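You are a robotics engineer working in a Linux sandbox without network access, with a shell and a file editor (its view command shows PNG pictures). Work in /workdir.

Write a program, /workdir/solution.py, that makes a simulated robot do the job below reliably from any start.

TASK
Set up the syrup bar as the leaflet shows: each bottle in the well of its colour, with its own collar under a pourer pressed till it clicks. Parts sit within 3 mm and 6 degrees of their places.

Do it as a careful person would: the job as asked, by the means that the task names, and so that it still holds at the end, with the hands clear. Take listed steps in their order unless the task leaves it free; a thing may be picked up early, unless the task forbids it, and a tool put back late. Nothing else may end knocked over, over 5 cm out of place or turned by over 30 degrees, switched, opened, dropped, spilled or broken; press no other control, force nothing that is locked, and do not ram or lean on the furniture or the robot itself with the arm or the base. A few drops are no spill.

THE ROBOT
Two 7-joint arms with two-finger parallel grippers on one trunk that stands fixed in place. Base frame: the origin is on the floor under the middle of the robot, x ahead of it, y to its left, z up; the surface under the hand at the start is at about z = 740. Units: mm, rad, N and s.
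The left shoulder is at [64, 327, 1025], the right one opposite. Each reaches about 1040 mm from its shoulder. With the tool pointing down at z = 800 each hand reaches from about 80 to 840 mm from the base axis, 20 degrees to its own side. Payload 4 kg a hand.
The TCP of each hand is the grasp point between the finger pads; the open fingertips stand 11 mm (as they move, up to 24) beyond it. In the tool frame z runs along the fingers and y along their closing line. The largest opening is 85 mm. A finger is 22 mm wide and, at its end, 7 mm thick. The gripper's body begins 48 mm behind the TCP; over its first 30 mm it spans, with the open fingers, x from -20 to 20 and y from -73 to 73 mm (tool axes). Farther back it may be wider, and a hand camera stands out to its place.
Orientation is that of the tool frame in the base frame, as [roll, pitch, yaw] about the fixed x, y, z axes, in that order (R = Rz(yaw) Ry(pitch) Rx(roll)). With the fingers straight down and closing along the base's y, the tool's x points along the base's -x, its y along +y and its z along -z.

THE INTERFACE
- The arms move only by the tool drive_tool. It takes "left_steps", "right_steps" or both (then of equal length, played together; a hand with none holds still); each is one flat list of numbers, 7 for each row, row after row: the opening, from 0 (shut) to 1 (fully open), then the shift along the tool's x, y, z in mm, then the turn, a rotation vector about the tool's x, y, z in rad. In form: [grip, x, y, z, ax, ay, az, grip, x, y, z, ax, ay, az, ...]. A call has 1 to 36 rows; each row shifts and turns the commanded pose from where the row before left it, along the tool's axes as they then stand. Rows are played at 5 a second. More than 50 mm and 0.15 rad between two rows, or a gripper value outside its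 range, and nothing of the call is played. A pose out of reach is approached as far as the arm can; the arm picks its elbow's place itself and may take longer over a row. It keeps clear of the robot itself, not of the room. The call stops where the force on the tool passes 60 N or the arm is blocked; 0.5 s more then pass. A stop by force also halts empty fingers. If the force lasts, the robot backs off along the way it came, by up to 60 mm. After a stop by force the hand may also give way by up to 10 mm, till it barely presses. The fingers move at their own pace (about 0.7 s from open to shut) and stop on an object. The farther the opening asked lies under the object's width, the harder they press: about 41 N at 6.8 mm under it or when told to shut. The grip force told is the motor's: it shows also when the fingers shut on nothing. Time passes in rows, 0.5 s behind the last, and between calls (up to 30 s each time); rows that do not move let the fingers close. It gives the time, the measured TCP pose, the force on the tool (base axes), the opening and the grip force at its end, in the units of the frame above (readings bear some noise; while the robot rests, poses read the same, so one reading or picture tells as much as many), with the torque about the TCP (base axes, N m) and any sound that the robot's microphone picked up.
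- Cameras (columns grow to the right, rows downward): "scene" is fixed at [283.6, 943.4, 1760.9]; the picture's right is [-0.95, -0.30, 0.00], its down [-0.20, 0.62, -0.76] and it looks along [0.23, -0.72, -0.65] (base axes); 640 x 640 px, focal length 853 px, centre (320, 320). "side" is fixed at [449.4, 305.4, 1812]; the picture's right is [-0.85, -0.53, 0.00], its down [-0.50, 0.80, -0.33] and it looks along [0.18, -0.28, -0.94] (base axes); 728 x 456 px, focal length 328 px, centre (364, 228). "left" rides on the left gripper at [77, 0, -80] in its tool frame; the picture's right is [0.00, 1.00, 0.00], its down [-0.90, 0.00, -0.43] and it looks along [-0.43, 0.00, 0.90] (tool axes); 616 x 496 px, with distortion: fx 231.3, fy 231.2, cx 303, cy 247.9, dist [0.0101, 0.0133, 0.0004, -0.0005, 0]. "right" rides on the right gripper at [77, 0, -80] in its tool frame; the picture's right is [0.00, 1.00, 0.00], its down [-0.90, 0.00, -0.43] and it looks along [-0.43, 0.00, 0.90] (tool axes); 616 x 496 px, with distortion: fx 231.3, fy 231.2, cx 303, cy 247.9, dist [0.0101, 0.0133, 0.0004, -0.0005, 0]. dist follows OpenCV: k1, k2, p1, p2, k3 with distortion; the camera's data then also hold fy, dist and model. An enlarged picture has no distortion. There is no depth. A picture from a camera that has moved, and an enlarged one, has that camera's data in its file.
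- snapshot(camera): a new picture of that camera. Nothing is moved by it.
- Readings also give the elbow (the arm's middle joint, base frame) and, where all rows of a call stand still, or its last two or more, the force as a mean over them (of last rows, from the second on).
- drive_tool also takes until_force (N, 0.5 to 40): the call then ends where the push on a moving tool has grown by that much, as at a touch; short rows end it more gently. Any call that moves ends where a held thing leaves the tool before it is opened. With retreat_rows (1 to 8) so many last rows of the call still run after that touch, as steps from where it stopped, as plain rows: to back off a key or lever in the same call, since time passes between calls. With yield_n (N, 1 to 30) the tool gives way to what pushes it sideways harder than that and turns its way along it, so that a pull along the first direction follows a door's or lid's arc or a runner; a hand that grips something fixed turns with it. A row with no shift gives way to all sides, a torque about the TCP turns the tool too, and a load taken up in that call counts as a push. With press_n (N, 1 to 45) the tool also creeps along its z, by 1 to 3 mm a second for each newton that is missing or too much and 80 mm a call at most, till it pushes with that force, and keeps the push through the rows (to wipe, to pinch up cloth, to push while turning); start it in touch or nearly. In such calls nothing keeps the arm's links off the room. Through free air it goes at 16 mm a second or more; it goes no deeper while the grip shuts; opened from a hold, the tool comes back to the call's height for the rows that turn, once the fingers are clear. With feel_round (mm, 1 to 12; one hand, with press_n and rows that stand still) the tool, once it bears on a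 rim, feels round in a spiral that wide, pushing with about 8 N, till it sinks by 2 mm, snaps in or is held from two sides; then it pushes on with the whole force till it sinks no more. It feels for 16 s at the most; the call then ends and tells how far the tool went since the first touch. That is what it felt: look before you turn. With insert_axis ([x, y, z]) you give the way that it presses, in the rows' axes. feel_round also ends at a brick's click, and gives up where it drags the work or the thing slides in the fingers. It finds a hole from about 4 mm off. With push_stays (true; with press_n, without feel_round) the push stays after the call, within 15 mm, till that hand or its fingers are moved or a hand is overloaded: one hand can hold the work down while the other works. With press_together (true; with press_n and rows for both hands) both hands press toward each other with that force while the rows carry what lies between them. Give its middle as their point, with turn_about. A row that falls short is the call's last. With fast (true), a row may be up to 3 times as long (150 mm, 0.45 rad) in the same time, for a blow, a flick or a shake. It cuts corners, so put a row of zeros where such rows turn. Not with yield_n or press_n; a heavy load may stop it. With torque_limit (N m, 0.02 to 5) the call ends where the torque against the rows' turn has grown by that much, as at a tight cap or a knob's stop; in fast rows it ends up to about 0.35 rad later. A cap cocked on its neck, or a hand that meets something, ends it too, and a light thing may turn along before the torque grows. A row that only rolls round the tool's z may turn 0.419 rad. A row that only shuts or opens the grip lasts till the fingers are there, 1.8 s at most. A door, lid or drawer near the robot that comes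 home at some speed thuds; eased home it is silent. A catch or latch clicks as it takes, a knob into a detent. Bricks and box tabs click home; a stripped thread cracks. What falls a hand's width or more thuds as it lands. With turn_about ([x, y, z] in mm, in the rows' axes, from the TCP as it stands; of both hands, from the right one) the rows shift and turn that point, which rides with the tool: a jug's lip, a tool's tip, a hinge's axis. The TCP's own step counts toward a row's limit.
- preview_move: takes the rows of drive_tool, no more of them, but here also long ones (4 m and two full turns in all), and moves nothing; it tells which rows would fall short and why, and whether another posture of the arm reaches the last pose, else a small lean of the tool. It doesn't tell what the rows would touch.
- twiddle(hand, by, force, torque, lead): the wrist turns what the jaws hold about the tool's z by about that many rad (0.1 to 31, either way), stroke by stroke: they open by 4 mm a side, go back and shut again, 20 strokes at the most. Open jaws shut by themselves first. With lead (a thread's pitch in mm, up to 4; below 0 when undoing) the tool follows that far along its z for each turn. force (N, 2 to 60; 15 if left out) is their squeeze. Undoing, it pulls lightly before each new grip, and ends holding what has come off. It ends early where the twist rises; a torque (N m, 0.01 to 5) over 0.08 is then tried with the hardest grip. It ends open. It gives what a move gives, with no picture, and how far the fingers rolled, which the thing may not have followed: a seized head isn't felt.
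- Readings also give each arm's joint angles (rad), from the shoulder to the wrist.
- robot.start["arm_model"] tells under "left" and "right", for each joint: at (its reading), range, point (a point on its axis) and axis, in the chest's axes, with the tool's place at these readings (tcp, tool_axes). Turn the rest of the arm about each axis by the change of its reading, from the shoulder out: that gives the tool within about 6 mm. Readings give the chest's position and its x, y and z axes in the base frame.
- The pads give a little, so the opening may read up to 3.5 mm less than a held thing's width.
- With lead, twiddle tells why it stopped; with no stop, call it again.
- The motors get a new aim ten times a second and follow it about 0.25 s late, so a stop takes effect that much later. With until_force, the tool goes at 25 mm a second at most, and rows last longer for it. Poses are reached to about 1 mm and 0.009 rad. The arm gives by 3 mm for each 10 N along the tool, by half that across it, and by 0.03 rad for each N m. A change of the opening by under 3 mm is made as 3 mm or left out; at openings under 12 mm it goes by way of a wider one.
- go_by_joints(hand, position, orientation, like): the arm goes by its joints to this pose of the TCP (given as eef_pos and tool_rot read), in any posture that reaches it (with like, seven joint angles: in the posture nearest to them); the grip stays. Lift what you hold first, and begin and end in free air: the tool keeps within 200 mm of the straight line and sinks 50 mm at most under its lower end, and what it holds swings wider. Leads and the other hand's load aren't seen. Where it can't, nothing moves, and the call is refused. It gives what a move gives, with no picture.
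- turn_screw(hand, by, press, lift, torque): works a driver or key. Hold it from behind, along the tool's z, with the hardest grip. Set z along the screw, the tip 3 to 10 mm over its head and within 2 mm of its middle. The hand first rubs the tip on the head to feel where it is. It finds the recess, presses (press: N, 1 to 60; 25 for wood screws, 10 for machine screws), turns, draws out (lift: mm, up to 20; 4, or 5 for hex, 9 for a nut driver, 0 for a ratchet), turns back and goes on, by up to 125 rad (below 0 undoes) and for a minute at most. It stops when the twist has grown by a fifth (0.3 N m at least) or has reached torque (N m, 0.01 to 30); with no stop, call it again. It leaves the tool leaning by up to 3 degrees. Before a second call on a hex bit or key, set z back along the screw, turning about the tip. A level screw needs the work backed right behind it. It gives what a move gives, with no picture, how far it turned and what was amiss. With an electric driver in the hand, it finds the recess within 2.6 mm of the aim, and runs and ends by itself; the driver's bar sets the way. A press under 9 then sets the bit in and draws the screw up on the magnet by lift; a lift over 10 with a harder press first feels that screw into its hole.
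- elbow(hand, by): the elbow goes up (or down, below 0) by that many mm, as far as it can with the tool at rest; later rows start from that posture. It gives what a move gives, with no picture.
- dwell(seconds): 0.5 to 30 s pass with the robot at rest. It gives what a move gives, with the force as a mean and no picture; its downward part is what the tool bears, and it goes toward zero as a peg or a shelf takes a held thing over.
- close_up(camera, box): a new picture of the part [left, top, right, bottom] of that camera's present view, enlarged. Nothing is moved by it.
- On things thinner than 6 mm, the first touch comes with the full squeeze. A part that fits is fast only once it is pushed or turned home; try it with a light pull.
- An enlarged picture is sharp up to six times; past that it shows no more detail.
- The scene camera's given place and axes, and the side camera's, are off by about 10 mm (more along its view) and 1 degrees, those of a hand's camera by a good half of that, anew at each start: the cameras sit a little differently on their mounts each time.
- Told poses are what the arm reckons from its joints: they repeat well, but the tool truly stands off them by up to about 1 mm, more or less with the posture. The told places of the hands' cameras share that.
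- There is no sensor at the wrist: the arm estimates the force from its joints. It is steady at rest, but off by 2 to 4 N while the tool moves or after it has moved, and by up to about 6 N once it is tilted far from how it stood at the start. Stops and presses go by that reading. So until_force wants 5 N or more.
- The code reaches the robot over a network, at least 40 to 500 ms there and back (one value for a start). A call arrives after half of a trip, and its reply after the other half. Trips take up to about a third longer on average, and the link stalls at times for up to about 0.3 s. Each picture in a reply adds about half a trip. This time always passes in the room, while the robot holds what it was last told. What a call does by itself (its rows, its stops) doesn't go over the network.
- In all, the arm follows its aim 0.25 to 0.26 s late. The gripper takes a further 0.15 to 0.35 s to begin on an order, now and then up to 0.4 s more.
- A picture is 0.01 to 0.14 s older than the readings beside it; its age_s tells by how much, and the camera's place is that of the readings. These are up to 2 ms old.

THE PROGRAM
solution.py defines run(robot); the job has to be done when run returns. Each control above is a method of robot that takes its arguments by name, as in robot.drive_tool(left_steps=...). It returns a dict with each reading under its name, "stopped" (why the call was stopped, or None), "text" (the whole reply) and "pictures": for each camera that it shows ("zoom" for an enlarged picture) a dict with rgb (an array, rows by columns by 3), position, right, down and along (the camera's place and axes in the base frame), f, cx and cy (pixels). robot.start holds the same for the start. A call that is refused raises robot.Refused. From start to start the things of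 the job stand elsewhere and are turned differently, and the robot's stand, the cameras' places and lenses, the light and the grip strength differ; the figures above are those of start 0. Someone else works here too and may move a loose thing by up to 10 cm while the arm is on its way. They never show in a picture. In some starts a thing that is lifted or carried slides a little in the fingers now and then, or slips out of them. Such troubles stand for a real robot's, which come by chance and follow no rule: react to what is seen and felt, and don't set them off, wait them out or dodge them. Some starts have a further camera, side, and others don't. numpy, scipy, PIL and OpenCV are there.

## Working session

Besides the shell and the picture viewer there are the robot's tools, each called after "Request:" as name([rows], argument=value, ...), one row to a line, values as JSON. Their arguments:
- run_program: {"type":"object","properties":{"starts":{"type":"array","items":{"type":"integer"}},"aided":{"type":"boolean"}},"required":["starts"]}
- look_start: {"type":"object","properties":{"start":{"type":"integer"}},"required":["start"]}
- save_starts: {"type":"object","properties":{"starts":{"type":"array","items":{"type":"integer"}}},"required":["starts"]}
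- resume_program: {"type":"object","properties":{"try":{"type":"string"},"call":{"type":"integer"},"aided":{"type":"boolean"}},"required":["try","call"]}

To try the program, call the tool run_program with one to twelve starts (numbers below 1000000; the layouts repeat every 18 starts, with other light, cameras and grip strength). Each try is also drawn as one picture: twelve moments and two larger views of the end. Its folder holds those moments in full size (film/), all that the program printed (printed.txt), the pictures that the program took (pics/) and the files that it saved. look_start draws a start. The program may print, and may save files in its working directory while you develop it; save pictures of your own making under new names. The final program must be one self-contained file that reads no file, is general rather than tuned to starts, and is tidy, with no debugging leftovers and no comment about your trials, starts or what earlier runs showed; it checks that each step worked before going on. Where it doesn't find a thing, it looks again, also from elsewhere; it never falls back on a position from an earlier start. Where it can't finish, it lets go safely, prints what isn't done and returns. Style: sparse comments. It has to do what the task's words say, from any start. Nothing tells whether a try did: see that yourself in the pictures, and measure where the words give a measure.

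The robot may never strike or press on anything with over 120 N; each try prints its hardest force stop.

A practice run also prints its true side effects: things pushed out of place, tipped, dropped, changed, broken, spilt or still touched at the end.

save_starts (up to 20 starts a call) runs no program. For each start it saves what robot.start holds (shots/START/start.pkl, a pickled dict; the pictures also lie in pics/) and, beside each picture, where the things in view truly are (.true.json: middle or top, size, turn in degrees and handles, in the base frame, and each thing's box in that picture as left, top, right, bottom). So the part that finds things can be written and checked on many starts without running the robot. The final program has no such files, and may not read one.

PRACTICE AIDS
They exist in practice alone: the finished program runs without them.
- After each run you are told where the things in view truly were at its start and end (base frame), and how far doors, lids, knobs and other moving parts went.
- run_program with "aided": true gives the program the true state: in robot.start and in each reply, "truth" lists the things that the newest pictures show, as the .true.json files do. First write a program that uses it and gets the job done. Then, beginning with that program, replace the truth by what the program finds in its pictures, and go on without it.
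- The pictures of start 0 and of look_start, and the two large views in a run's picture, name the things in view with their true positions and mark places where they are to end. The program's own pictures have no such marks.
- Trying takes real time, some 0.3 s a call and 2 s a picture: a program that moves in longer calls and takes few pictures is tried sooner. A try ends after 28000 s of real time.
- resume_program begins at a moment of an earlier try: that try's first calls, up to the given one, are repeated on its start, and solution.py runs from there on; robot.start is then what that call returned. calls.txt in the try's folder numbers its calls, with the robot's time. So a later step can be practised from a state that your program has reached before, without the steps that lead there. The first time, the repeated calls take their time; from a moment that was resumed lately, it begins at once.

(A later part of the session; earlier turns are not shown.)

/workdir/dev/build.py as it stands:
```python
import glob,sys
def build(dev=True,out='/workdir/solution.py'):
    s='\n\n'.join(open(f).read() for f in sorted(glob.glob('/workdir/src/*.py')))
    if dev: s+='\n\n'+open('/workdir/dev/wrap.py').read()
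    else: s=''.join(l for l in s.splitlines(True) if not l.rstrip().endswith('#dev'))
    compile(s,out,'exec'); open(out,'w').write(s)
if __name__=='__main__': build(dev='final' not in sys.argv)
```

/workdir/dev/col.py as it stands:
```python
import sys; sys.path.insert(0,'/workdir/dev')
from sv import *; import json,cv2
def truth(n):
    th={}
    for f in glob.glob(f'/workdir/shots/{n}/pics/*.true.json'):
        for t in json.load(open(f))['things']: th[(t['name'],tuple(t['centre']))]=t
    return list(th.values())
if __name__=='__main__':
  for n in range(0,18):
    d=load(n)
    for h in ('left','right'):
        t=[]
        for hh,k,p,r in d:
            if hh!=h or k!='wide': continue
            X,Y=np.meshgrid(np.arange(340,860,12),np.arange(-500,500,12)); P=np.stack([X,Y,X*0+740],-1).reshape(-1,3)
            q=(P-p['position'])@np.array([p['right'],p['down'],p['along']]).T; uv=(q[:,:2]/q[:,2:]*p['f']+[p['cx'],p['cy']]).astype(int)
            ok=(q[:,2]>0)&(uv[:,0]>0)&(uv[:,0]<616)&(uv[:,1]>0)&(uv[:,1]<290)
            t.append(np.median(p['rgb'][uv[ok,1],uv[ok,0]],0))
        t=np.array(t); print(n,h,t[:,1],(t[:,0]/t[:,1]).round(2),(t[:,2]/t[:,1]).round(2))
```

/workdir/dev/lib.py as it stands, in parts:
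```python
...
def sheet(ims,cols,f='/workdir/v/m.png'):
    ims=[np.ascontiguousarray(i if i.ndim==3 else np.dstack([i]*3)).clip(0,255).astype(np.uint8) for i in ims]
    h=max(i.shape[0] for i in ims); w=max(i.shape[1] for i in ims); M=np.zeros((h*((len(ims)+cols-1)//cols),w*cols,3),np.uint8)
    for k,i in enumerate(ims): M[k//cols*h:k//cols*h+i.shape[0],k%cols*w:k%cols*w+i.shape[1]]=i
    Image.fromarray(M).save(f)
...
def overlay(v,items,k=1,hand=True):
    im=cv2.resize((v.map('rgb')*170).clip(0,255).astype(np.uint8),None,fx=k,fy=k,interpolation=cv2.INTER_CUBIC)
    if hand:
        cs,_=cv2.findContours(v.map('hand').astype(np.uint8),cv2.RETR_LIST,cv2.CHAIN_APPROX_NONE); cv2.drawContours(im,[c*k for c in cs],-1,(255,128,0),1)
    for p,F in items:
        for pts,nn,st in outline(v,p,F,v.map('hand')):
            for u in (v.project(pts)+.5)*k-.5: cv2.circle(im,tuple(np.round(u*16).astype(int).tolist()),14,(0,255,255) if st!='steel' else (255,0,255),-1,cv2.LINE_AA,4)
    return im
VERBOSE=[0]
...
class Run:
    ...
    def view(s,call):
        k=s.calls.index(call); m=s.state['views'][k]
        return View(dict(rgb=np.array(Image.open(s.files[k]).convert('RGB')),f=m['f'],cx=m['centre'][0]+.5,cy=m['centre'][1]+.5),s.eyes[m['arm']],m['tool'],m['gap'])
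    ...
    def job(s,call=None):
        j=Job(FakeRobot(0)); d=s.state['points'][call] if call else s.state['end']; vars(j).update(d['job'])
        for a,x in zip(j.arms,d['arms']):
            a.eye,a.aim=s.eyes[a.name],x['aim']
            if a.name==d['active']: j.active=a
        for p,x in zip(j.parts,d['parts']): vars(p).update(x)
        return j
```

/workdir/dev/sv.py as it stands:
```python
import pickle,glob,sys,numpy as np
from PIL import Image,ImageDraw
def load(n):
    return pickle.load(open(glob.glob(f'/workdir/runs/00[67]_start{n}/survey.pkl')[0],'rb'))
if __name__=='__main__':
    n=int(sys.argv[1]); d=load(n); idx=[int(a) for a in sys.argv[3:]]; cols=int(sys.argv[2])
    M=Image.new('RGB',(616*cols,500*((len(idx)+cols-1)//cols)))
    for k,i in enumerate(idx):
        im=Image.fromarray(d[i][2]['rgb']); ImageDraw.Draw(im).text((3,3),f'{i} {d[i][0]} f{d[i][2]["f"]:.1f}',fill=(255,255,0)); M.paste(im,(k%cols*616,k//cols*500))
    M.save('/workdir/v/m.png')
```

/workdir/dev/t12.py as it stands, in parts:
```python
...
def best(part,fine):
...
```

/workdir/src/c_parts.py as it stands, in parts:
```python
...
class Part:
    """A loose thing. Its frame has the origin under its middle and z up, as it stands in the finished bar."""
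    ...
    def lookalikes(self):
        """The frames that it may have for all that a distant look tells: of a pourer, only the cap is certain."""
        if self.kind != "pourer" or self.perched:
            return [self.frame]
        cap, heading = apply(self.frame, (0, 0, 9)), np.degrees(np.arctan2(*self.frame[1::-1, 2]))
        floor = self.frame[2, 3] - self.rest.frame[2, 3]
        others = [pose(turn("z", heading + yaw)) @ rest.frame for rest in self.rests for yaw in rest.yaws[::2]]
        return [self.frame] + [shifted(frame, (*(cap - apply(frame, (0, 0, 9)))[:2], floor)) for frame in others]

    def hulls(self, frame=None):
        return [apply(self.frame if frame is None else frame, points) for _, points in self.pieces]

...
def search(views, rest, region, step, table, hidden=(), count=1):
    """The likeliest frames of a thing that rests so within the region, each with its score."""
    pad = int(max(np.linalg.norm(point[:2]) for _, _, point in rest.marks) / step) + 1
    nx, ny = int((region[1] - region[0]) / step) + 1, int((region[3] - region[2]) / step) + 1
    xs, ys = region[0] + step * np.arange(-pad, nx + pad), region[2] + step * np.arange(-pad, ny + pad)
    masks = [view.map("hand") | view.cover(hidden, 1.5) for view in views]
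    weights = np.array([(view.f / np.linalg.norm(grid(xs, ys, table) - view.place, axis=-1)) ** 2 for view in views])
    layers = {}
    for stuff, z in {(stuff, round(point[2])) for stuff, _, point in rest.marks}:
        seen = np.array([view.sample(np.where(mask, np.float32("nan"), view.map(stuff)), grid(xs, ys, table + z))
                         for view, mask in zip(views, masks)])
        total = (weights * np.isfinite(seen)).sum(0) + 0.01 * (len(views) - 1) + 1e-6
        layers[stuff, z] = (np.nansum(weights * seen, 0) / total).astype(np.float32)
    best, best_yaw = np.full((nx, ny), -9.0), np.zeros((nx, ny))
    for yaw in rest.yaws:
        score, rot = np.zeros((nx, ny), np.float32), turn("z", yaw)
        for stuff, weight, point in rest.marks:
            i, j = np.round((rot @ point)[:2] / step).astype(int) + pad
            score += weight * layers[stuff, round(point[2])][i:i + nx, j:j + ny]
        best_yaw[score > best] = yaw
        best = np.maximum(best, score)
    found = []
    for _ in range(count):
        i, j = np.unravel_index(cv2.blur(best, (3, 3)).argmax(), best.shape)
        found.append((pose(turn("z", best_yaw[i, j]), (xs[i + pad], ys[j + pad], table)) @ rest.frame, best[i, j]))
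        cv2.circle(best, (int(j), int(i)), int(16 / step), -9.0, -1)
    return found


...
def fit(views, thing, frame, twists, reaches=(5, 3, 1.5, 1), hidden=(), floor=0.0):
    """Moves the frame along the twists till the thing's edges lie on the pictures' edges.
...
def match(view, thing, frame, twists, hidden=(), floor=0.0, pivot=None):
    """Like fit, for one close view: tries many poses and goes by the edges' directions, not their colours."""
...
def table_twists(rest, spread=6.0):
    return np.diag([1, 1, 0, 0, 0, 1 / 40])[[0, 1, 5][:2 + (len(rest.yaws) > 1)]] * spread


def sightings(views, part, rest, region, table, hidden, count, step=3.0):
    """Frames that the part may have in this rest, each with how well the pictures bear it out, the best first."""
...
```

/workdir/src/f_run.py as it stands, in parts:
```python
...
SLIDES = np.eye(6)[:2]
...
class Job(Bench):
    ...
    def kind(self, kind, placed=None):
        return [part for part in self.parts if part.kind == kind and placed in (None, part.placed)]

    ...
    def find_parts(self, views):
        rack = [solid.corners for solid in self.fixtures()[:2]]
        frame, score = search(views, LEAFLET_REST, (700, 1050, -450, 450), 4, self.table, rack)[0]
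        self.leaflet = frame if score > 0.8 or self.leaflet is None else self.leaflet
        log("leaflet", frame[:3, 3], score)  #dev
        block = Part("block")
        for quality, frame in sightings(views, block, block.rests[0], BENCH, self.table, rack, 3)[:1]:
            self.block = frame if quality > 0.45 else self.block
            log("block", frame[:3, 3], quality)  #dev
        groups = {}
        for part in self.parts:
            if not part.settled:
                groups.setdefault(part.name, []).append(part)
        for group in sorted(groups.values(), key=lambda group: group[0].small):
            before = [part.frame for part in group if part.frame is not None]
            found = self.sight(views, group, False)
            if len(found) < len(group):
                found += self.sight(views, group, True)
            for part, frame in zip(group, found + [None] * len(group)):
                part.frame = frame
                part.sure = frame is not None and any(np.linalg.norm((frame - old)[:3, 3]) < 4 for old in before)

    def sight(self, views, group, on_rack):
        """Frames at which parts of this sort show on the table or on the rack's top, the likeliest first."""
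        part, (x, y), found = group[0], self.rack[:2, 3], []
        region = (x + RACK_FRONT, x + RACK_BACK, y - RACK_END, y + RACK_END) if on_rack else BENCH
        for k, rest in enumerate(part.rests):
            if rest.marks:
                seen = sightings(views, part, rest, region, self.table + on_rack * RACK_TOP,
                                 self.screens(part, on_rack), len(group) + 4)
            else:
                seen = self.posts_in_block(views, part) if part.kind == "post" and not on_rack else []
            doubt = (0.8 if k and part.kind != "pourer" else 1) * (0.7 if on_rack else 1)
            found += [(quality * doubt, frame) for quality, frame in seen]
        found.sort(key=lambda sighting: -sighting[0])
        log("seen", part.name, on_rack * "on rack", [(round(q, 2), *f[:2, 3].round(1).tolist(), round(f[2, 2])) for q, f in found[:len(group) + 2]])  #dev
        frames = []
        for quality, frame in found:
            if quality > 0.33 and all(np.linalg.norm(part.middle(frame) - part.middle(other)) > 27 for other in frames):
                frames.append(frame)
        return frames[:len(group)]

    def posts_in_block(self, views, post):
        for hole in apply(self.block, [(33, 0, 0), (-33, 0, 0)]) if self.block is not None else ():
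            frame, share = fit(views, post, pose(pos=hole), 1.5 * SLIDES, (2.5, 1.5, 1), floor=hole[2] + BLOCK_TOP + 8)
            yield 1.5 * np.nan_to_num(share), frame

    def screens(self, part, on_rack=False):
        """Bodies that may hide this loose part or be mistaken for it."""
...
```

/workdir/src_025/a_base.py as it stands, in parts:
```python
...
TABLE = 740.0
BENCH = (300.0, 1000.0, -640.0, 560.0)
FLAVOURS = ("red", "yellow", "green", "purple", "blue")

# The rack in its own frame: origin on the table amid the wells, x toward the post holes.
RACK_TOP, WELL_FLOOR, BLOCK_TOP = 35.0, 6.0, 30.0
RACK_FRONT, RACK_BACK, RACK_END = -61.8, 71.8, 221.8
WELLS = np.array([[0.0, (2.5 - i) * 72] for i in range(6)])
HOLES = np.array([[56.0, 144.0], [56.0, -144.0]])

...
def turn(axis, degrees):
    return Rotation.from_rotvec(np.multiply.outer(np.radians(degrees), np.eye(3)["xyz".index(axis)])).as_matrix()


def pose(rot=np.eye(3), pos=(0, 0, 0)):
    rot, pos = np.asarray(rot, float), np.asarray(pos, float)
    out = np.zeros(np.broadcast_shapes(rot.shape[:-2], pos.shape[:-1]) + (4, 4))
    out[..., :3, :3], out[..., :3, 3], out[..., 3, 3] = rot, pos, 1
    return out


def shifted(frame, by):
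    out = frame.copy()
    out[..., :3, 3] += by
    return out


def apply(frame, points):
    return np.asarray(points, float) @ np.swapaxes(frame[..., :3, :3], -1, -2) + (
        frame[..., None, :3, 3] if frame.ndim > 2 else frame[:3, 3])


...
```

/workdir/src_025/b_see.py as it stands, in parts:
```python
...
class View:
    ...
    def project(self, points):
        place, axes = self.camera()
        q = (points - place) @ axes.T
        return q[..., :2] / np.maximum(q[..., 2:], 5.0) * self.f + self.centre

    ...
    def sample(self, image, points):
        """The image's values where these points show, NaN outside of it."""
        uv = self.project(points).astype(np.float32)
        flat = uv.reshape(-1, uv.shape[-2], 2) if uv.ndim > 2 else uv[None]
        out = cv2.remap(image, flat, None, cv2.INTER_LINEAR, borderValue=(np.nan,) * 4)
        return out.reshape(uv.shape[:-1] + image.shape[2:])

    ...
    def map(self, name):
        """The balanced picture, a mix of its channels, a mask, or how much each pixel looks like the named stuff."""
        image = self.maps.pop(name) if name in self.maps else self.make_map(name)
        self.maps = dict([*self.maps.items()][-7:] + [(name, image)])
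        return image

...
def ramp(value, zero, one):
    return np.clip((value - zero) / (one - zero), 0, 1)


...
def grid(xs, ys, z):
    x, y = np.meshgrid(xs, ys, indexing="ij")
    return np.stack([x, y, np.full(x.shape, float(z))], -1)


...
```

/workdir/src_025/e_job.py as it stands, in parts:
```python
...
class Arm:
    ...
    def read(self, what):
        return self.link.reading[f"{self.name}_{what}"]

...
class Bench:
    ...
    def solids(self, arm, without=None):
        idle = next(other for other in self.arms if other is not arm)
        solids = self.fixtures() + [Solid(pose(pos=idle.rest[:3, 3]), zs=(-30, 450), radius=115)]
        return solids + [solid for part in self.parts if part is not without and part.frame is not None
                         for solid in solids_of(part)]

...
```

View /workdir/v/m.png

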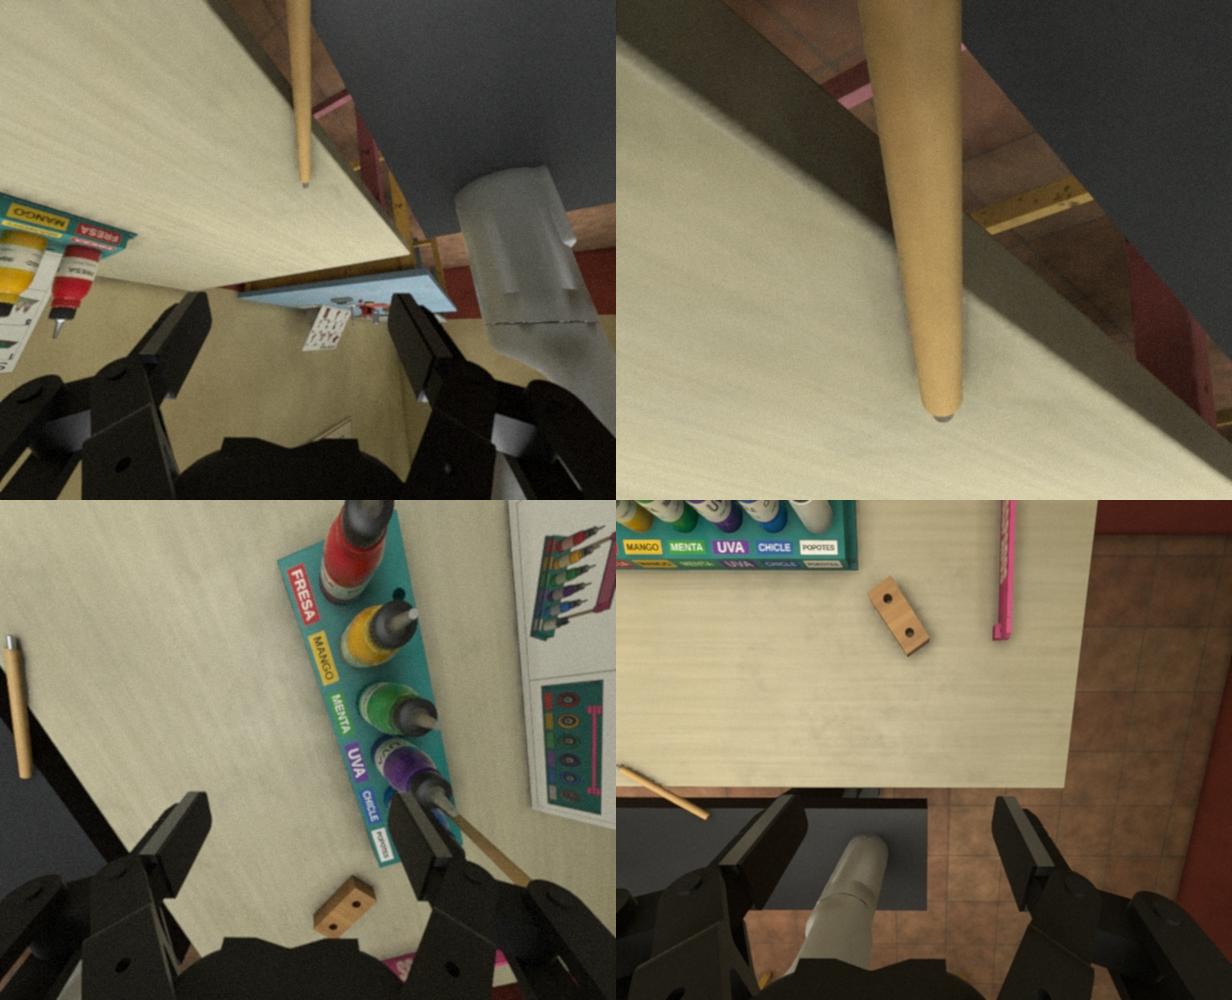

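```bash
cd /workdir; python3 - <<'E'
def sub(f,a,b):
    s=open(f).read(); assert s.count(a)==1,(f,a,s.count(a)); open(f,'w').write(s.replace(a,b))
a,c,d,e,f='src/a_base.py','src/c_parts.py','src/d_plan.py','src/e_job.py','src/f_run.py'
sub(a,'BENCH = (300.0, 1000.0, -640.0, 560.0)\n','')
sub(a,'RACK_FRONT, RACK_BACK, RACK_END = -61.8, 71.8, 221.8\n','RACK_FRONT, RACK_BACK, RACK_END = -61.8, 71.8, 221.8\nBENCH_FRONT, BENCH_BACK, BENCH_END = -500.0, 320.0, 645.0\n')
sub(c,'''    """The likeliest frames of a thing that rests so within the region, each with its score."""
    pad = int(max(np.linalg.norm(point[:2]) for _, _, point in rest.marks) / step) + 1
''','''    """The likeliest frames of a thing that rests so with its middle in the region, each with its score."""
    middle = np.mean([point for _, weight, point in rest.marks if weight > 0], 0) * (1, 1, 0)
    pad = int(max(np.linalg.norm((point - middle)[:2]) for _, _, point in rest.marks) / step) + 1
''')
sub(c,'np.round((rot @ point)[:2] / step)','np.round((rot @ (point - middle))[:2] / step)')
sub(c,'''        found.append((pose(turn("z", best_yaw[i, j]), (xs[i + pad], ys[j + pad], table)) @ rest.frame, best[i, j]))
''','''        spot = pose(turn("z", best_yaw[i, j]), (xs[i + pad], ys[j + pad], table))
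        found.append((spot @ shifted(rest.frame, -middle), best[i, j]))
''')
sub(f,'block.rests[0], BENCH, self.table','block.rests[0], self.region(False), self.table')
sub(f,'''    def sight(self, views, group, on_rack):
        """Frames at which parts of this sort show on the table or on the rack's top, the likeliest first."""
        part, (x, y), found = group[0], self.rack[:2, 3], []
        region = (x + RACK_FRONT, x + RACK_BACK, y - RACK_END, y + RACK_END) if on_rack else BENCH
        for k, rest in enumerate(part.rests):
            if rest.marks:
                seen = sightings(views, part, rest, region, self.table + on_rack * RACK_TOP,
''','''    def region(self, on_rack):
        front, back, end = (RACK_FRONT, RACK_BACK, RACK_END) if on_rack else (BENCH_FRONT, BENCH_BACK, BENCH_END)
        return np.repeat(self.rack[:2, 3], 2) + (front, back, -end, end)

    def sight(self, views, group, on_rack):
        """Frames at which parts of this sort show on the table or on the rack's top, the likeliest first."""
        part, found = group[0], []
        for k, rest in enumerate(part.rests):
            if rest.marks:
                seen = sightings(views, part, rest, self.region(on_rack), self.table + on_rack * RACK_TOP,
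''')
E
cd dev; export OMP_NUM_THREADS=1; cat > t30.py <<'E'
from lib import *
import io,contextlib,re
for name in sys.argv[1:]:
    r=Run(name); cp=min(r.state['points']); j0=r.job(cp); j=r.job(cp)
    vs=[v for v in (r.view(c) for c in r.calls if c<=cp) if v.f<250]
    for p in j.parts: p.frame=None
    j.block=j.leaflet=None
    b=io.StringIO(); VERBOSE[0]=1; t0=time.time()
    with contextlib.redirect_stdout(b): j.find_parts(vs)
    VERBOSE[0]=0; dt=time.time()-t0
    dev=max(min(np.linalg.norm((p.frame-q.frame)[:3,3]) for q in j0.parts if q.name==p.name) for p in j.parts)
    low,false=[],[]
    for l in b.getvalue().split('\n'):
        if l.startswith('seen'):
            nm=l[5:l.index('[')].strip(); c=eval(l[l.index('['):]); n={'pourer':5,'post':2}.get(nm,1)
            low.append((c[n-1][0],nm)); rest=[e for e in c[n:] if all(np.hypot(e[1]-q[1],e[2]-q[2])>70 for q in c[:n])]
            if rest: false.append((rest[0],nm))
    ys=np.arange(-1000,1001,10.); G=grid(np.arange(240,330,20.),ys,740)
    s=np.array([v.sample(np.where(v.map('hand'),np.float32('nan'),ramp(abs(v.map('hsv')[...,0]-52),14,10)*ramp(v.map('hsv')[...,2],.5,.6)),G) for v in vs]); on=ys[np.nansum(s,(0,1))>0.5*np.isfinite(s).sum((0,1))+1]
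    print(name,round(dt),'s dev',round(dev,1),'leaf',np.linalg.norm((j.leaflet-j0.leaflet)[:3,3]).round(),'blk',np.linalg.norm((j.block-j0.block)[:3,3]).round(1),'ends',(np.array([on.min(),on.max()])-j.rack[1,3]).round(),'x',j.rack[0,3].round(),'low',min(low),'false',sorted(false)[-2:],flush=True)
E
ls ../runs | grep -E "^02[1236]" | tr '\n' ' '; python3 t30.py 026_start37 026_start42 026_start43 026_start44 026_start45 026_start52 023_start32 023_start36 023_start38 > /tmp/a.txt & python3 t30.py 023_start39 023_start41 023_start46 022_start29 021_start22 021_start30 021_start33 021_start53 021_start31 > /tmp/b.txt; wait; cat /tmp/a.txt /tmp/b.txt
```

```text
021_start22 021_start30 021_start31 021_start33 021_start34 021_start53 022_start19 022_start24 022_start25 022_start26 022_start27 022_start29 023_start32 023_start36 023_start38 023_start39 023_start41 023_start46 026_start37 026_start42 026_start43 026_start44 026_start45 026_start52 026_start37 24 s dev 0.1 leaf 5.0 blk 0.0 ends [-640.  640.] x 680.0 low (0.41, 'purple bottle') false [((0.31, 965.0, -101.3, 0), 'cup'), ((0.34, 209.0, -579.7, 0), 'post')]
026_start42 25 s dev 18.4 leaf 1.0 blk 0.0 ends [-640.  640.] x 680.0 low (0.52, 'purple bottle') false [((0.28, 879.3, -140.5, 1), 'cup'), ((0.46, 206.6, -512.2, 0), 'post')]
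026_start43 24 s dev 488.9 leaf 5.0 blk 0.0 ends [-639.  641.] x 679.0 low (0.41, 'post') false [((0.22, 619.1, 151.1, 0), 'yellow bottle'), ((0.36, 847.2, -137.2, 0), 'cup')]
026_start44 21 s dev 0.4 leaf 1.0 blk 0.0 ends [-640.  640.] x 679.0 low (0.53, 'purple bottle') false [((0.26, 880.9, -181.2, 1), 'cup'), ((0.4, 205.1, -518.2, 0), 'post')]
026_start45 23 s dev 0.5 leaf 1.0 blk 0.0 ends [-640.  640.] x 681.0 low (0.45, 'purple bottle') false [((0.28, 208.3, -622.1, 0), 'post'), ((0.28, 894.8, -301.6, 1), 'cup')]
026_start52 26 s dev 0.2 leaf 4.0 blk 0.0 ends [-640.  640.] x 679.0 low (0.41, 'post') false [((0.21, 610.9, 390.4, 0), 'yellow bottle'), ((0.38, 854.2, -278.7, 0), 'cup')]
023_start32 26 s dev 0.2 leaf 0.0 blk 0.0 ends [-640.  640.] x 679.0 low (0.53, 'purple bottle') false [((0.36, 205.4, -618.5, 0), 'post'), ((0.37, 666.4, -128.5, 0), 'cup')]
023_start36 26 s dev 0.0 leaf 5.0 blk 0.0 ends [-640.  640.] x 681.0 low (0.42, 'post') false [((0.32, 887.0, -172.0, 0), 'cup'), ((0.36, 207.6, -340.9, 0), 'post')]
023_start38 27 s dev 17.6 leaf 1.0 blk 0.0 ends [-640.  640.] x 681.0 low (0.62, 'purple bottle') false [((0.24, 632.2, 59.2, 0), 'yellow bottle'), ((0.31, 873.8, -125.6, 1), 'cup')]
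023_start39 23 s dev 0.2 leaf 4.0 blk 0.0 ends [-640.  650.] x 681.0 low (0.42, 'purple bottle') false [((0.28, 207.8, -614.0, 0), 'post'), ((0.39, 795.7, -342.2, 0), 'cup')]
023_start41 25 s dev 0.1 leaf 1.0 blk 0.0 ends [-640.  640.] x 680.0 low (0.5, 'purple bottle') false [((0.24, 870.1, 713.4, 0), 'red bottle'), ((0.32, 953.3, 15.4, 0), 'cup')]
023_start46 22 s dev 0.2 leaf 1.0 blk 0.0 ends [-650.  640.] x 680.0 low (0.55, 'purple bottle') false [((0.32, 903.0, -314.8, 1), 'cup'), ((0.33, 208.3, -625.0, 0), 'post')]
022_start29 24 s dev 0.2 leaf 1.0 blk 0.0 ends [-640.  640.] x 680.0 low (0.45, 'purple bottle') false [((0.3, 836.4, -104.9, 1), 'cup'), ((0.4, 206.7, -507.3, 0), 'post')]
021_start22 25 s dev 0.1 leaf 5.0 blk 0.0 ends [-640.  640.] x 680.0 low (0.49, 'purple bottle') false [((0.21, 813.5, 382.3, 0), 'red bottle'), ((0.35, 207.1, -595.2, 0), 'post')]
021_start30 25 s dev 0.2 leaf 5.0 blk 0.0 ends [-640.  640.] x 680.0 low (0.59, 'purple bottle') false [((0.28, 886.2, -128.1, 1), 'cup'), ((0.31, 207.9, -618.6, 0), 'post')]
021_start33 28 s dev 0.2 leaf 1.0 blk 0.0 ends [-640.  640.] x 680.0 low (0.49, 'purple bottle') false [((0.35, 208.3, -617.3, 0), 'post'), ((0.41, 845.9, -160.5, 0), 'cup')]
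021_start53 27 s dev 0.3 leaf 5.0 blk 0.0 ends [-640.  640.] x 680.0 low (0.53, 'purple bottle') false [((0.29, 891.5, -231.5, 1), 'cup'), ((0.37, 207.3, -512.9, 0), 'post')]
021_start31 28 s dev 0.4 leaf 5.0 blk 0.0 ends [-640.  640.] x 681.0 low (0.58, 'purple bottle') false [((0.3, 883.5, -172.4, 1), 'cup'), ((0.33, 205.2, -597.0, 0), 'post')]
```

```bash
cd /workdir; python3 - <<'E'
def sub(f,a,b):
    s=open(f).read(); assert s.count(a)==1,(f,a,s.count(a)); open(f,'w').write(s.replace(a,b))
a,c,d,e,f='src/a_base.py','src/c_parts.py','src/d_plan.py','src/e_job.py','src/f_run.py'
sub(a,'BENCH_FRONT, BENCH_BACK, BENCH_END = -500.0, 320.0, 645.0\n','TABLE_FRONT, TABLE_BACK, TABLE_END = -470.0, 320.0, 650.0\n')
sub(a,'# The rack in its own frame: origin on the table amid the wells, x toward the post holes.','# In the rack\'s frame: origin on the table amid the wells, x toward the post holes.')
sub(f,'(BENCH_FRONT, BENCH_BACK, BENCH_END)','(TABLE_FRONT - 30, TABLE_BACK, TABLE_END)')
sub(f,'''    def sight(self, views''','''    def on_table(self, part, frame):
        """Whether some of it lies well inside the table's edges, which may themselves look like a lying post."""
        x, y, _ = apply(np.linalg.inv(self.rack), np.vstack(part.hulls(frame))).T
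        return ((x > TABLE_FRONT + 20) & (abs(y) < TABLE_END - 20)).any()

    def sight(self, views''')
sub(f,'for quality, frame in seen]','for quality, frame in seen if self.on_table(part, frame)]')
E
cd dev; export OMP_NUM_THREADS=1; cat > t31.py <<'E'
from lib import *
VERBOSE[0]=1
r=Run('026_start44'); j=r.job(525); ps=[p for p in j.kind('post') if not p.placed]
for lo,hi in ((540,582),(583,622),(631,675)):
    vs=[r.view(c) for c in r.calls if lo<=c<=hi]; f=j.sight(vs,ps,False)[0]; print(apply(f,[(0,0,0),(0,0,104),(0,0,208)]).round().tolist())
VERBOSE[0]=0
ims=[]
for name in ('026_start37','023_start39','026_start43','026_start52','023_start36'):
    r=Run(name); cp=min(r.state['points']); j=r.job(cp); vs=[v for v in (r.view(c) for c in r.calls if c<=cp) if v.f<250]
    out=[]
    for p in j.kind('bottle'):
        f,sc=search(vs,p.rests[0],np.repeat(p.frame[:2,3],2)+(-30,30,-30,30),3,j.table,j.screens(p))[0]
        sh=fit(vs,p,p.frame,2*SLIDES,(1.5,1),j.screens(p))[1]
        hid=[h for o in j.parts if o is not p and o.kind in('bottle','cup') for h in o.hulls()]
        out.append(f'{p.colour} {sc:.2f} {sh:.2f}')
    for p in j.kind('post'): out.append('post %.2f'%fit(vs,p,p.frame,1.5*SLIDES,(2.5,1.5,1),floor=j.table+38)[1])
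    print(name,out)
    p=j.kind('bottle')[3]; v=min(vs,key=lambda v:np.linalg.norm(v.project(p.middle())-v.centre)); u=v.project(p.middle()).astype(int).clip(70,v.size-70)
    sl=np.s_[u[1]-70:u[1]+70,u[0]-70:u[0]+70]; ims+=[cv2.resize(np.vstack([(v.map('rgb')*170)[sl],np.dstack([v.map('purple')[sl]*255]*3)]),None,fx=2,fy=2)]
sheet(ims,5)
E
python3 t31.py
```

```text
seen post  [(0.55, 245.3, 162.6, 0), (0.54, 143.9, 1.4, 0), (0.03, 560.4, -390.7, 1)]
[[245.0, 163.0, 746.0], [190.0, 75.0, 746.0], [134.0, -13.0, 746.0]]
seen post  [(0.59, 249.0, 161.0, 0), (0.58, 145.4, 1.4, 0), (0.4, 272.0, 196.7, 0)]
[[249.0, 161.0, 746.0], [192.0, 74.0, 746.0], [136.0, -13.0, 746.0]]
seen post  [(0.69, 249.4, 163.9, 0), (0.66, 146.2, 4.4, 0), (0.51, 272.3, 198.8, 0)]
[[249.0, 164.0, 746.0], [193.0, 77.0, 746.0], [136.0, -11.0, 746.0]]
026_start37 ['red 0.67 0.73', 'yellow 0.59 0.78', 'green 0.68 0.68', 'purple 0.55 0.34', 'blue 0.70 0.65', 'post 0.65', 'post 0.52']
023_start39 ['red 0.60 0.79', 'yellow 0.51 0.73', 'green 0.63 0.63', 'purple 0.50 0.37', 'blue 0.62 0.64', 'post 0.50', 'post 0.30']
026_start43 ['red 0.68 0.72', 'yellow 0.66 0.63', 'green 0.62 0.62', 'purple 0.57 0.41', 'blue 0.55 0.60', 'post 0.44', 'post 0.23']
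026_start52 ['red 0.65 0.72', 'yellow 0.62 0.76', 'green 0.65 0.64', 'purple 0.58 0.56', 'blue 0.67 0.68', 'post 0.56', 'post 0.32']
023_start36 ['red 0.63 0.69', 'yellow 0.62 0.72', 'green 0.62 0.68', 'purple 0.48 0.44', 'blue 0.70 0.71', 'post 0.56', 'post 0.28']
```

View /workdir/v/m.png

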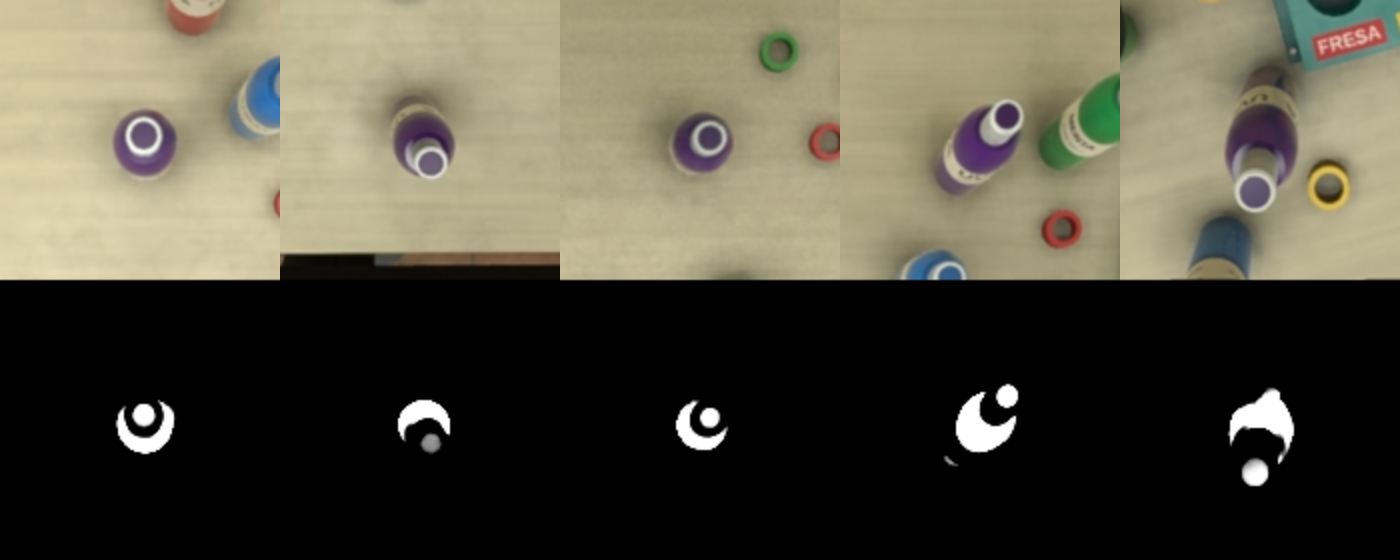

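```bash
cd /workdir; python3 - <<'E'
def sub(f,a,b):
    s=open(f).read(); assert s.count(a)==1,(f,a,s.count(a)); open(f,'w').write(s.replace(a,b))
a,c,d,e,f='src/a_base.py','src/c_parts.py','src/d_plan.py','src/e_job.py','src/f_run.py'
sub(c,'''    """The likeliest frames of a thing that rests so with its middle in the region, each with its score."""
    middle = np.mean([point for _, weight, point in rest.marks if weight > 0], 0) * (1, 1, 0)
    pad = int(max(np.linalg.norm((point - middle)[:2]) for _, _, point in rest.marks) / step) + 1
''','''    """The likeliest frames of a thing that rests so within the region, each with its score."""
    pad = int(max(np.linalg.norm(point[:2]) for _, _, point in rest.marks) / step) + 1
''')
sub(c,'np.round((rot @ (point - middle))[:2] / step)','np.round((rot @ point)[:2] / step)')
sub(c,'''        spot = pose(turn("z", best_yaw[i, j]), (xs[i + pad], ys[j + pad], table))
        found.append((spot @ shifted(rest.frame, -middle), best[i, j]))
''','''        found.append((pose(turn("z", best_yaw[i, j]), (xs[i + pad], ys[j + pad], table)) @ rest.frame, best[i, j]))
''')
sub(f,'''    def region(self, on_rack):
        front, back, end = (RACK_FRONT, RACK_BACK, RACK_END) if on_rack else (TABLE_FRONT - 30, TABLE_BACK, TABLE_END)
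        return np.repeat(self.rack[:2, 3], 2) + (front, back, -end, end)
''','''    def region(self, on_rack=False, overhang=0.0):
        front, back, end = (RACK_FRONT, RACK_BACK, RACK_END) if on_rack else (TABLE_FRONT, TABLE_BACK, TABLE_END)
        return np.repeat(self.rack[:2, 3], 2) + (front - overhang, back, -end, end)
''')
sub(f,'self.region(False)','self.region()')
sub(f,'''                seen = sightings(views, part, rest, self.region(on_rack), self.table + on_rack * RACK_TOP,
''','''                region = self.region(on_rack, np.linalg.norm(part.middle(rest.frame)[:2]))
                seen = sightings(views, part, rest, region, self.table + on_rack * RACK_TOP,
''')
sub(c,'''        """The frames that it may have for all that a distant look tells: of a pourer, only the cap is certain."""
''','''        """Frames that a distant look may mix up with its own: a lying thing reversed, a pourer in any way."""
        if self.frame[2, 2] < 0.7 and not self.small:
            return [self.frame, self.frame @ pose(turn("x", 180), (0, 0, self.solids[0][2]))]
''')
E
cd dev; export OMP_NUM_THREADS=1; python3 t31.py | head -6;  python3 t30.py 026_start37 026_start42 026_start43 026_start44 023_start38 > /tmp/a.txt & python3 t30.py 023_start41 022_start29 021_start22 021_start33 026_start52 > /tmp/b.txt; wait; cat /tmp/a.txt /tmp/b.txt; cd ..; python3 dev/build.py; echo "026_start44 525" > dev/resume.txt; grep checkpoint runs/026_start44/log.txt | tail -8; sed -n '578,586p' runs/026_start44/calls.txt
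```

```text
seen post  [(0.57, 245.3, 162.6, 0), (0.56, 143.8, 1.4, 0), (0.03, 560.4, -390.7, 1)]
[[245.0, 163.0, 746.0], [190.0, 75.0, 746.0], [134.0, -13.0, 746.0]]
seen post  [(0.6, 249.0, 161.0, 0), (0.59, 145.4, 1.5, 0), (0.03, 561.5, -391.6, 1)]
[[249.0, 161.0, 746.0], [192.0, 74.0, 746.0], [136.0, -13.0, 746.0]]
seen post  [(0.69, 249.5, 163.9, 0), (0.68, 146.3, 4.3, 0), (0.08, 504.7, -428.9, 1)]
[[249.0, 164.0, 746.0], [193.0, 77.0, 746.0], [136.0, -11.0, 746.0]]
026_start37 24 s dev 0.1 leaf 0.0 blk 0.0 ends [-640.  640.] x 680.0 low (0.42, 'purple bottle') false [((0.24, 883.7, 584.5, 0), 'yellow bottle'), ((0.31, 965.5, -101.3, 0), 'cup')]
026_start42 27 s dev 0.2 leaf 0.0 blk 0.0 ends [-640.  640.] x 680.0 low (0.52, 'purple bottle') false [((0.23, 619.3, -35.3, 0), 'yellow bottle'), ((0.28, 871.6, -84.9, 1), 'cup')]
026_start43 24 s dev 0.1 leaf 0.0 blk 0.0 ends [-639.  641.] x 679.0 low (0.35, 'post') false [((0.22, 618.9, -37.9, 0), 'yellow bottle'), ((0.35, 847.2, -137.2, 0), 'cup')]
026_start44 22 s dev 0.4 leaf 0.0 blk 0.0 ends [-640.  640.] x 679.0 low (0.53, 'purple bottle') false [((0.24, 861.4, -231.7, 1), 'cup'), ((0.24, 881.9, -585.6, 1), 'sign')]
023_start38 24 s dev 0.2 leaf 0.0 blk 0.0 ends [-640.  640.] x 681.0 low (0.62, 'purple bottle') false [((0.24, 712.0, 312.3, 0), 'green bottle'), ((0.31, 873.7, -125.5, 1), 'cup')]
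023_start41 25 s dev 0.1 leaf 0.0 blk 0.0 ends [-640.  640.] x 680.0 low (0.5, 'purple bottle') false [((0.23, 643.3, -57.9, 1), 'blue bottle'), ((0.33, 858.4, 77.9, 1), 'cup')]
022_start29 28 s dev 0.2 leaf 0.0 blk 0.0 ends [-640.  640.] x 680.0 low (0.46, 'purple bottle') false [((0.24, 619.5, 14.7, 0), 'yellow bottle'), ((0.3, 836.4, -105.1, 1), 'cup')]
021_start22 25 s dev 0.2 leaf 0.0 blk 0.0 ends [-640.  640.] x 680.0 low (0.5, 'purple bottle') false [((0.21, 813.4, 382.2, 0), 'red bottle'), ((0.27, 853.8, -100.4, 1), 'cup')]
021_start33 24 s dev 0.1 leaf 0.0 blk 0.0 ends [-640.  640.] x 680.0 low (0.49, 'purple bottle') false [((0.22, 619.7, -36.1, 0), 'yellow bottle'), ((0.4, 844.1, -160.9, 0), 'cup')]
026_start52 23 s dev 18.2 leaf 0.0 blk 0.0 ends [-640.  640.] x 679.0 low (0.41, 'post') false [((0.21, 610.9, 390.4, 0), 'yellow bottle'), ((0.38, 853.9, -286.6, 0), 'cup')]
505 == checkpoint 806.2
525 == checkpoint 834.6
582 == checkpoint 905.1
622 == checkpoint 963.8
675 == checkpoint 1035.1
731 == checkpoint 1115.2
768 == checkpoint 1165.0
822 == checkpoint 1238.6
578 901.0 s drive_tool
579 901.2 s close_up
580 901.5 s preview_move
581 905.1 s drive_tool
582 905.3 s close_up
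583 910.5 s drive_tool
584 911.6 s drive_tool
585 911.8 s preview_move
586 915.9 s drive_tool
```

```bash
cd /workdir; sed -i 's/yield 1.5 \* np.nan_to_num(share), frame/yield 2.2 * np.nan_to_num(share), frame/' src/f_run.py; python3 dev/build.py; echo "026_start44 582" > dev/resume.txt
```

```text
(no output)
```

Request:
resume_program(try="026_start44", call=582)

```text
start 44: the program ran to its end; ended at 1066 s after 100 calls; force stops 0; side effects: sy post0 is still touched; picture: runs/027_start44/film.png
truly, at the start (base frame, mm): red syrup bottle middle [723.0, 260.0, 814.0], turned 156.0 degrees; red collar middle [534.0, 30.0, 746.0], turned 109.0 degrees; yellow syrup bottle middle [784.0, 85.0, 814.0], turned -153.0 degrees; yellow collar middle [830.0, -46.0, 746.0], turned 114.0 degrees; green syrup bottle middle [604.0, 252.0, 814.0], turned -128.0 degrees; green collar middle [459.0, -11.0, 746.0], turned -84.0 degrees; purple syrup bottle middle [721.0, 184.0, 814.0], turned -3.0 degrees; purple collar middle [803.0, 227.0, 746.0], turned 24.0 degrees; blue syrup bottle middle [732.0, 392.0, 814.0], turned 6.0 degrees; blue collar middle [430.0, -236.0, 746.0], turned -9.0 degrees; white straw cup middle [798.0, -275.0, 800.0], turned 85.0 degrees; sign post middle [507.0, -427.0, 844.0], turned -56.0 degrees; sign post middle [561.0, -390.0, 844.0], turned -56.0 degrees; pink sign middle [657.0, -590.0, 765.0], turned -178.0 degrees; black pourer middle [460.0, 116.0, 756.0], turned 104.0 degrees; black pourer middle [592.0, -53.0, 756.0], turned -40.0 degrees
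truly, at the end (base frame, mm): red syrup bottle middle [680.0, 80.0, 820.0], turned 144.0 degrees; red collar middle [680.0, 80.0, 874.0], turned 74.0 degrees; yellow syrup bottle middle [679.0, 8.0, 820.0], turned -153.0 degrees; yellow collar middle [680.0, 8.0, 874.0], turned 88.0 degrees; green syrup bottle middle [680.0, -64.0, 820.0], turned -126.0 degrees; green collar middle [680.0, -65.0, 874.0], turned -140.0 degrees; purple syrup bottle middle [680.0, -135.0, 820.0], turned -25.0 degrees; purple collar middle [680.0, -135.0, 874.0], turned -2.0 degrees; blue syrup bottle middle [680.0, -208.0, 820.0], turned -7.0 degrees; blue collar middle [681.0, -207.0, 874.0], turned -34.0 degrees; white straw cup middle [680.0, -280.0, 806.0], turned 109.0 degrees; sign post middle [204.0, 93.0, 747.0], turned -33.0 degrees; sign post middle [736.0, -244.0, 850.0], turned -56.0 degrees; pink sign middle [657.0, -590.0, 765.0], turned -178.0 degrees; black pourer middle [680.0, -208.0, 906.0], turned -88.0 degrees; black pourer middle [680.0, -64.0, 906.0], turned -177.0 degrees
Looking again: the post is not in sight.
Stopped: the post cannot be brought to its place.
Not done: post, sign.
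calls 682 clock 1066.0 real 177 surveys 4
```

```bash
cd /workdir; grep -vE "^\S+ +(left|right) [0-9]+ " runs/027_start44/log.txt | grep -v "around\|seen sign\|leaflet\|block" | cut -c1-200 | head -50; cd dev; python3 -c "
from lib import *
r=Run('027_start44'); F=[f for f in r.state['fits'] if f[4]=='inspect'][:6]
sheet([overlay(r.view(f[0]),[(Part('post'),f[3])]) for f in F],3)"
```

```text
582 == checkpoint 905.3
582 FAILURE the post is not in sight
622 seen post  [(0.64, 248.6, 162.0, 0), (0.63, 145.3, 2.9, 0), (0.49, 226.7, 129.0, 0)]
622 == checkpoint 960.3
622 plan post left 0.94 direct pick [145.5   3.3 765.7] [-123.  -45.   -0.] 32.0 place [733.5  62.9 934.7] [-84.  45.  -0.] 26.0
630 inspect post [-101.  -155.9    0. ] 179.5 0.9 colour 1 at [147.5   6.  746.5]
630 == checkpoint 974.5
630 plan post left 1.76 direct pick [249.4 165.5 765.7] [ 57. -45.   0.] 32.0 place [718.   35.9 934.7] [24. 45. -0.] 26.0
636 inspect post [101.4 157.4   0. ] 180.0 0.81 colour 1 at [248.9 163.4 746.5]
636 == checkpoint 984.8
636 plan post left 0.64 direct pick [147.    4.  765.7] [-123.  -45.   -0.] 32.0 place [733.5  62.9 934.7] [-84.  45.  -0.] 26.0
642 inspect post [-100.9 -156.9    0. ] 180.0 0.86 colour 1 at [148.    6.6 746.5]
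642 == checkpoint 995.1
642 plan post left 1.76 direct pick [249.7 166.1 765.7] [ 57. -45.   0.] 32.0 place [718.   35.9 934.7] [24. 45. -0.] 26.0
648 inspect post [102.2 158.9   0. ] 180.0 0.82 colour 1 at [250.2 165.5 746.5]
648 == checkpoint 1005.4
648 plan post left 0.64 direct pick [148.5   5.9 765.7] [-123.  -45.   -0.] 32.0 place [733.5  62.9 934.7] [-84.  45.  -0.] 26.0
654 inspect post [-101.8 -159.     0. ] 180.0 0.88 colour 1 at [148.5   6.5 746.5]
654 == checkpoint 1015.7
654 plan post left 1.75 direct pick [250.2 166.  765.7] [ 57. -45.   0.] 32.0 place [718.   35.9 934.7] [24. 45. -0.] 26.0
660 inspect post [101.7 158.8   0. ] 179.9 0.84 colour 1 at [250.2 165.4 746.5]
660 == checkpoint 1025.9
660 plan post left 0.64 direct pick [148.7   5.7 765.7] [-122.  -45.   -0.] 32.0 place [733.5  62.9 934.7] [-84.  45.  -0.] 26.0
666 inspect post [-101.8 -158.8    0. ] 180.0 0.91 colour 1 at [148.4   6.5 746.5]
666 == checkpoint 1036.2
666 plan post left 1.76 direct pick [249.8 166.2 765.7] [ 58. -45.   0.] 32.0 place [718.   35.9 934.7] [24. 45. -0.] 26.0
672 inspect post [101.7 158.6   0. ] 180.0 0.82 colour 1 at [250.1 165.1 746.5]
672 == checkpoint 1046.5
672 plan post left 0.64 direct pick [148.6   5.4 765.7] [-122.  -45.   -0.] 32.0 place [733.5  62.9 934.7] [-84.  45.  -0.] 26.0
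678 inspect post [-101.2 -158.4    0. ] 179.9 0.87 colour 1 at [148.9   6.7 746.5]
678 FAILURE the post cannot be brought to its place
```

View /workdir/v/m.png

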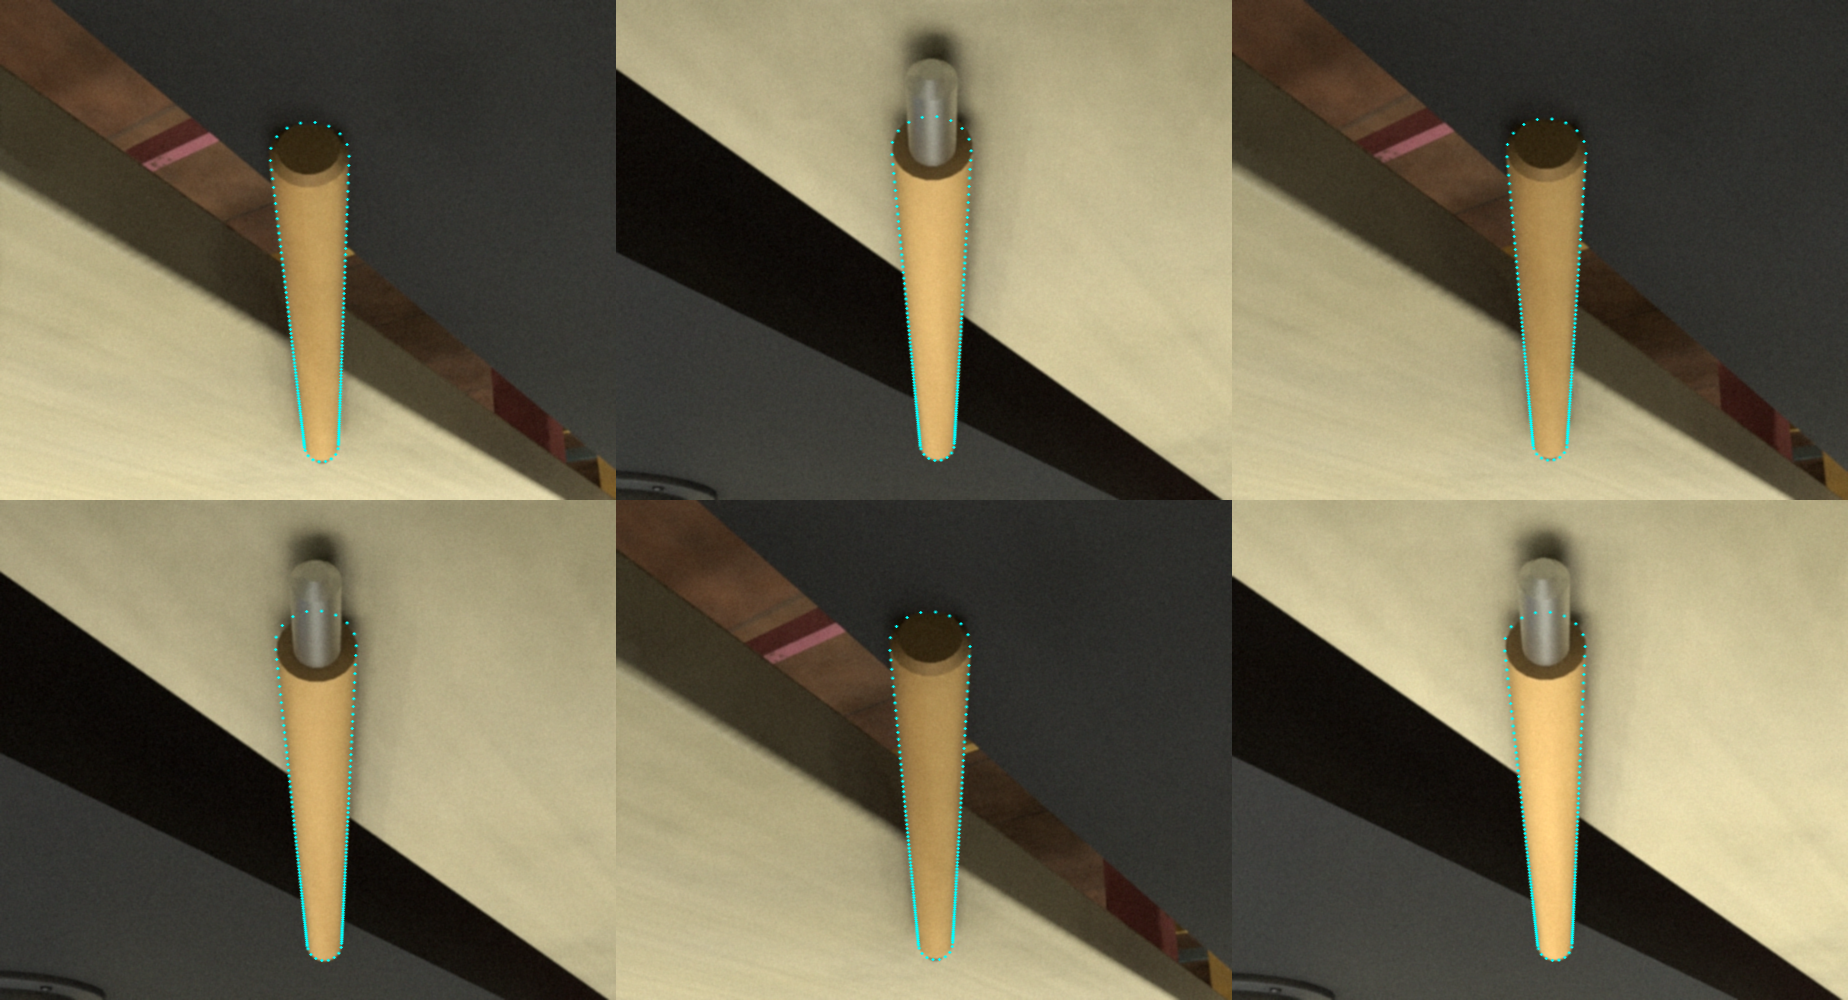

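```bash
cd /workdir/dev; export OMP_NUM_THREADS=1; cat > t32.py <<'E'
from lib import *
r=Run('027_start44'); F=[f for f in r.state['fits'] if f[4]=='inspect']; p=Part('post'); ims=[]
for f in F:
    v=r.view(f[0]); p.frame=f[5]
    ms=[match(v,p,g,table_twists(p.rest,2.5)) for g in p.lookalikes()]
    print(f[0],'own is','true' if f[5][0,3]<200 else 'false',[round(m[1],2) for m in ms])
    ims.append(overlay(v,[(p,ms[0][0])]))
sheet(ims[:2],2)
E
python3 t32.py
```

```text
630 own is false [0.63, 0.9]
636 own is true [0.78, 0.81]
642 own is false [0.63, 0.86]
648 own is true [0.81, 0.82]
654 own is false [0.62, 0.88]
660 own is true [0.81, 0.84]
666 own is false [0.66, 0.91]
672 own is true [0.81, 0.82]
678 own is false [0.62, 0.87]
```

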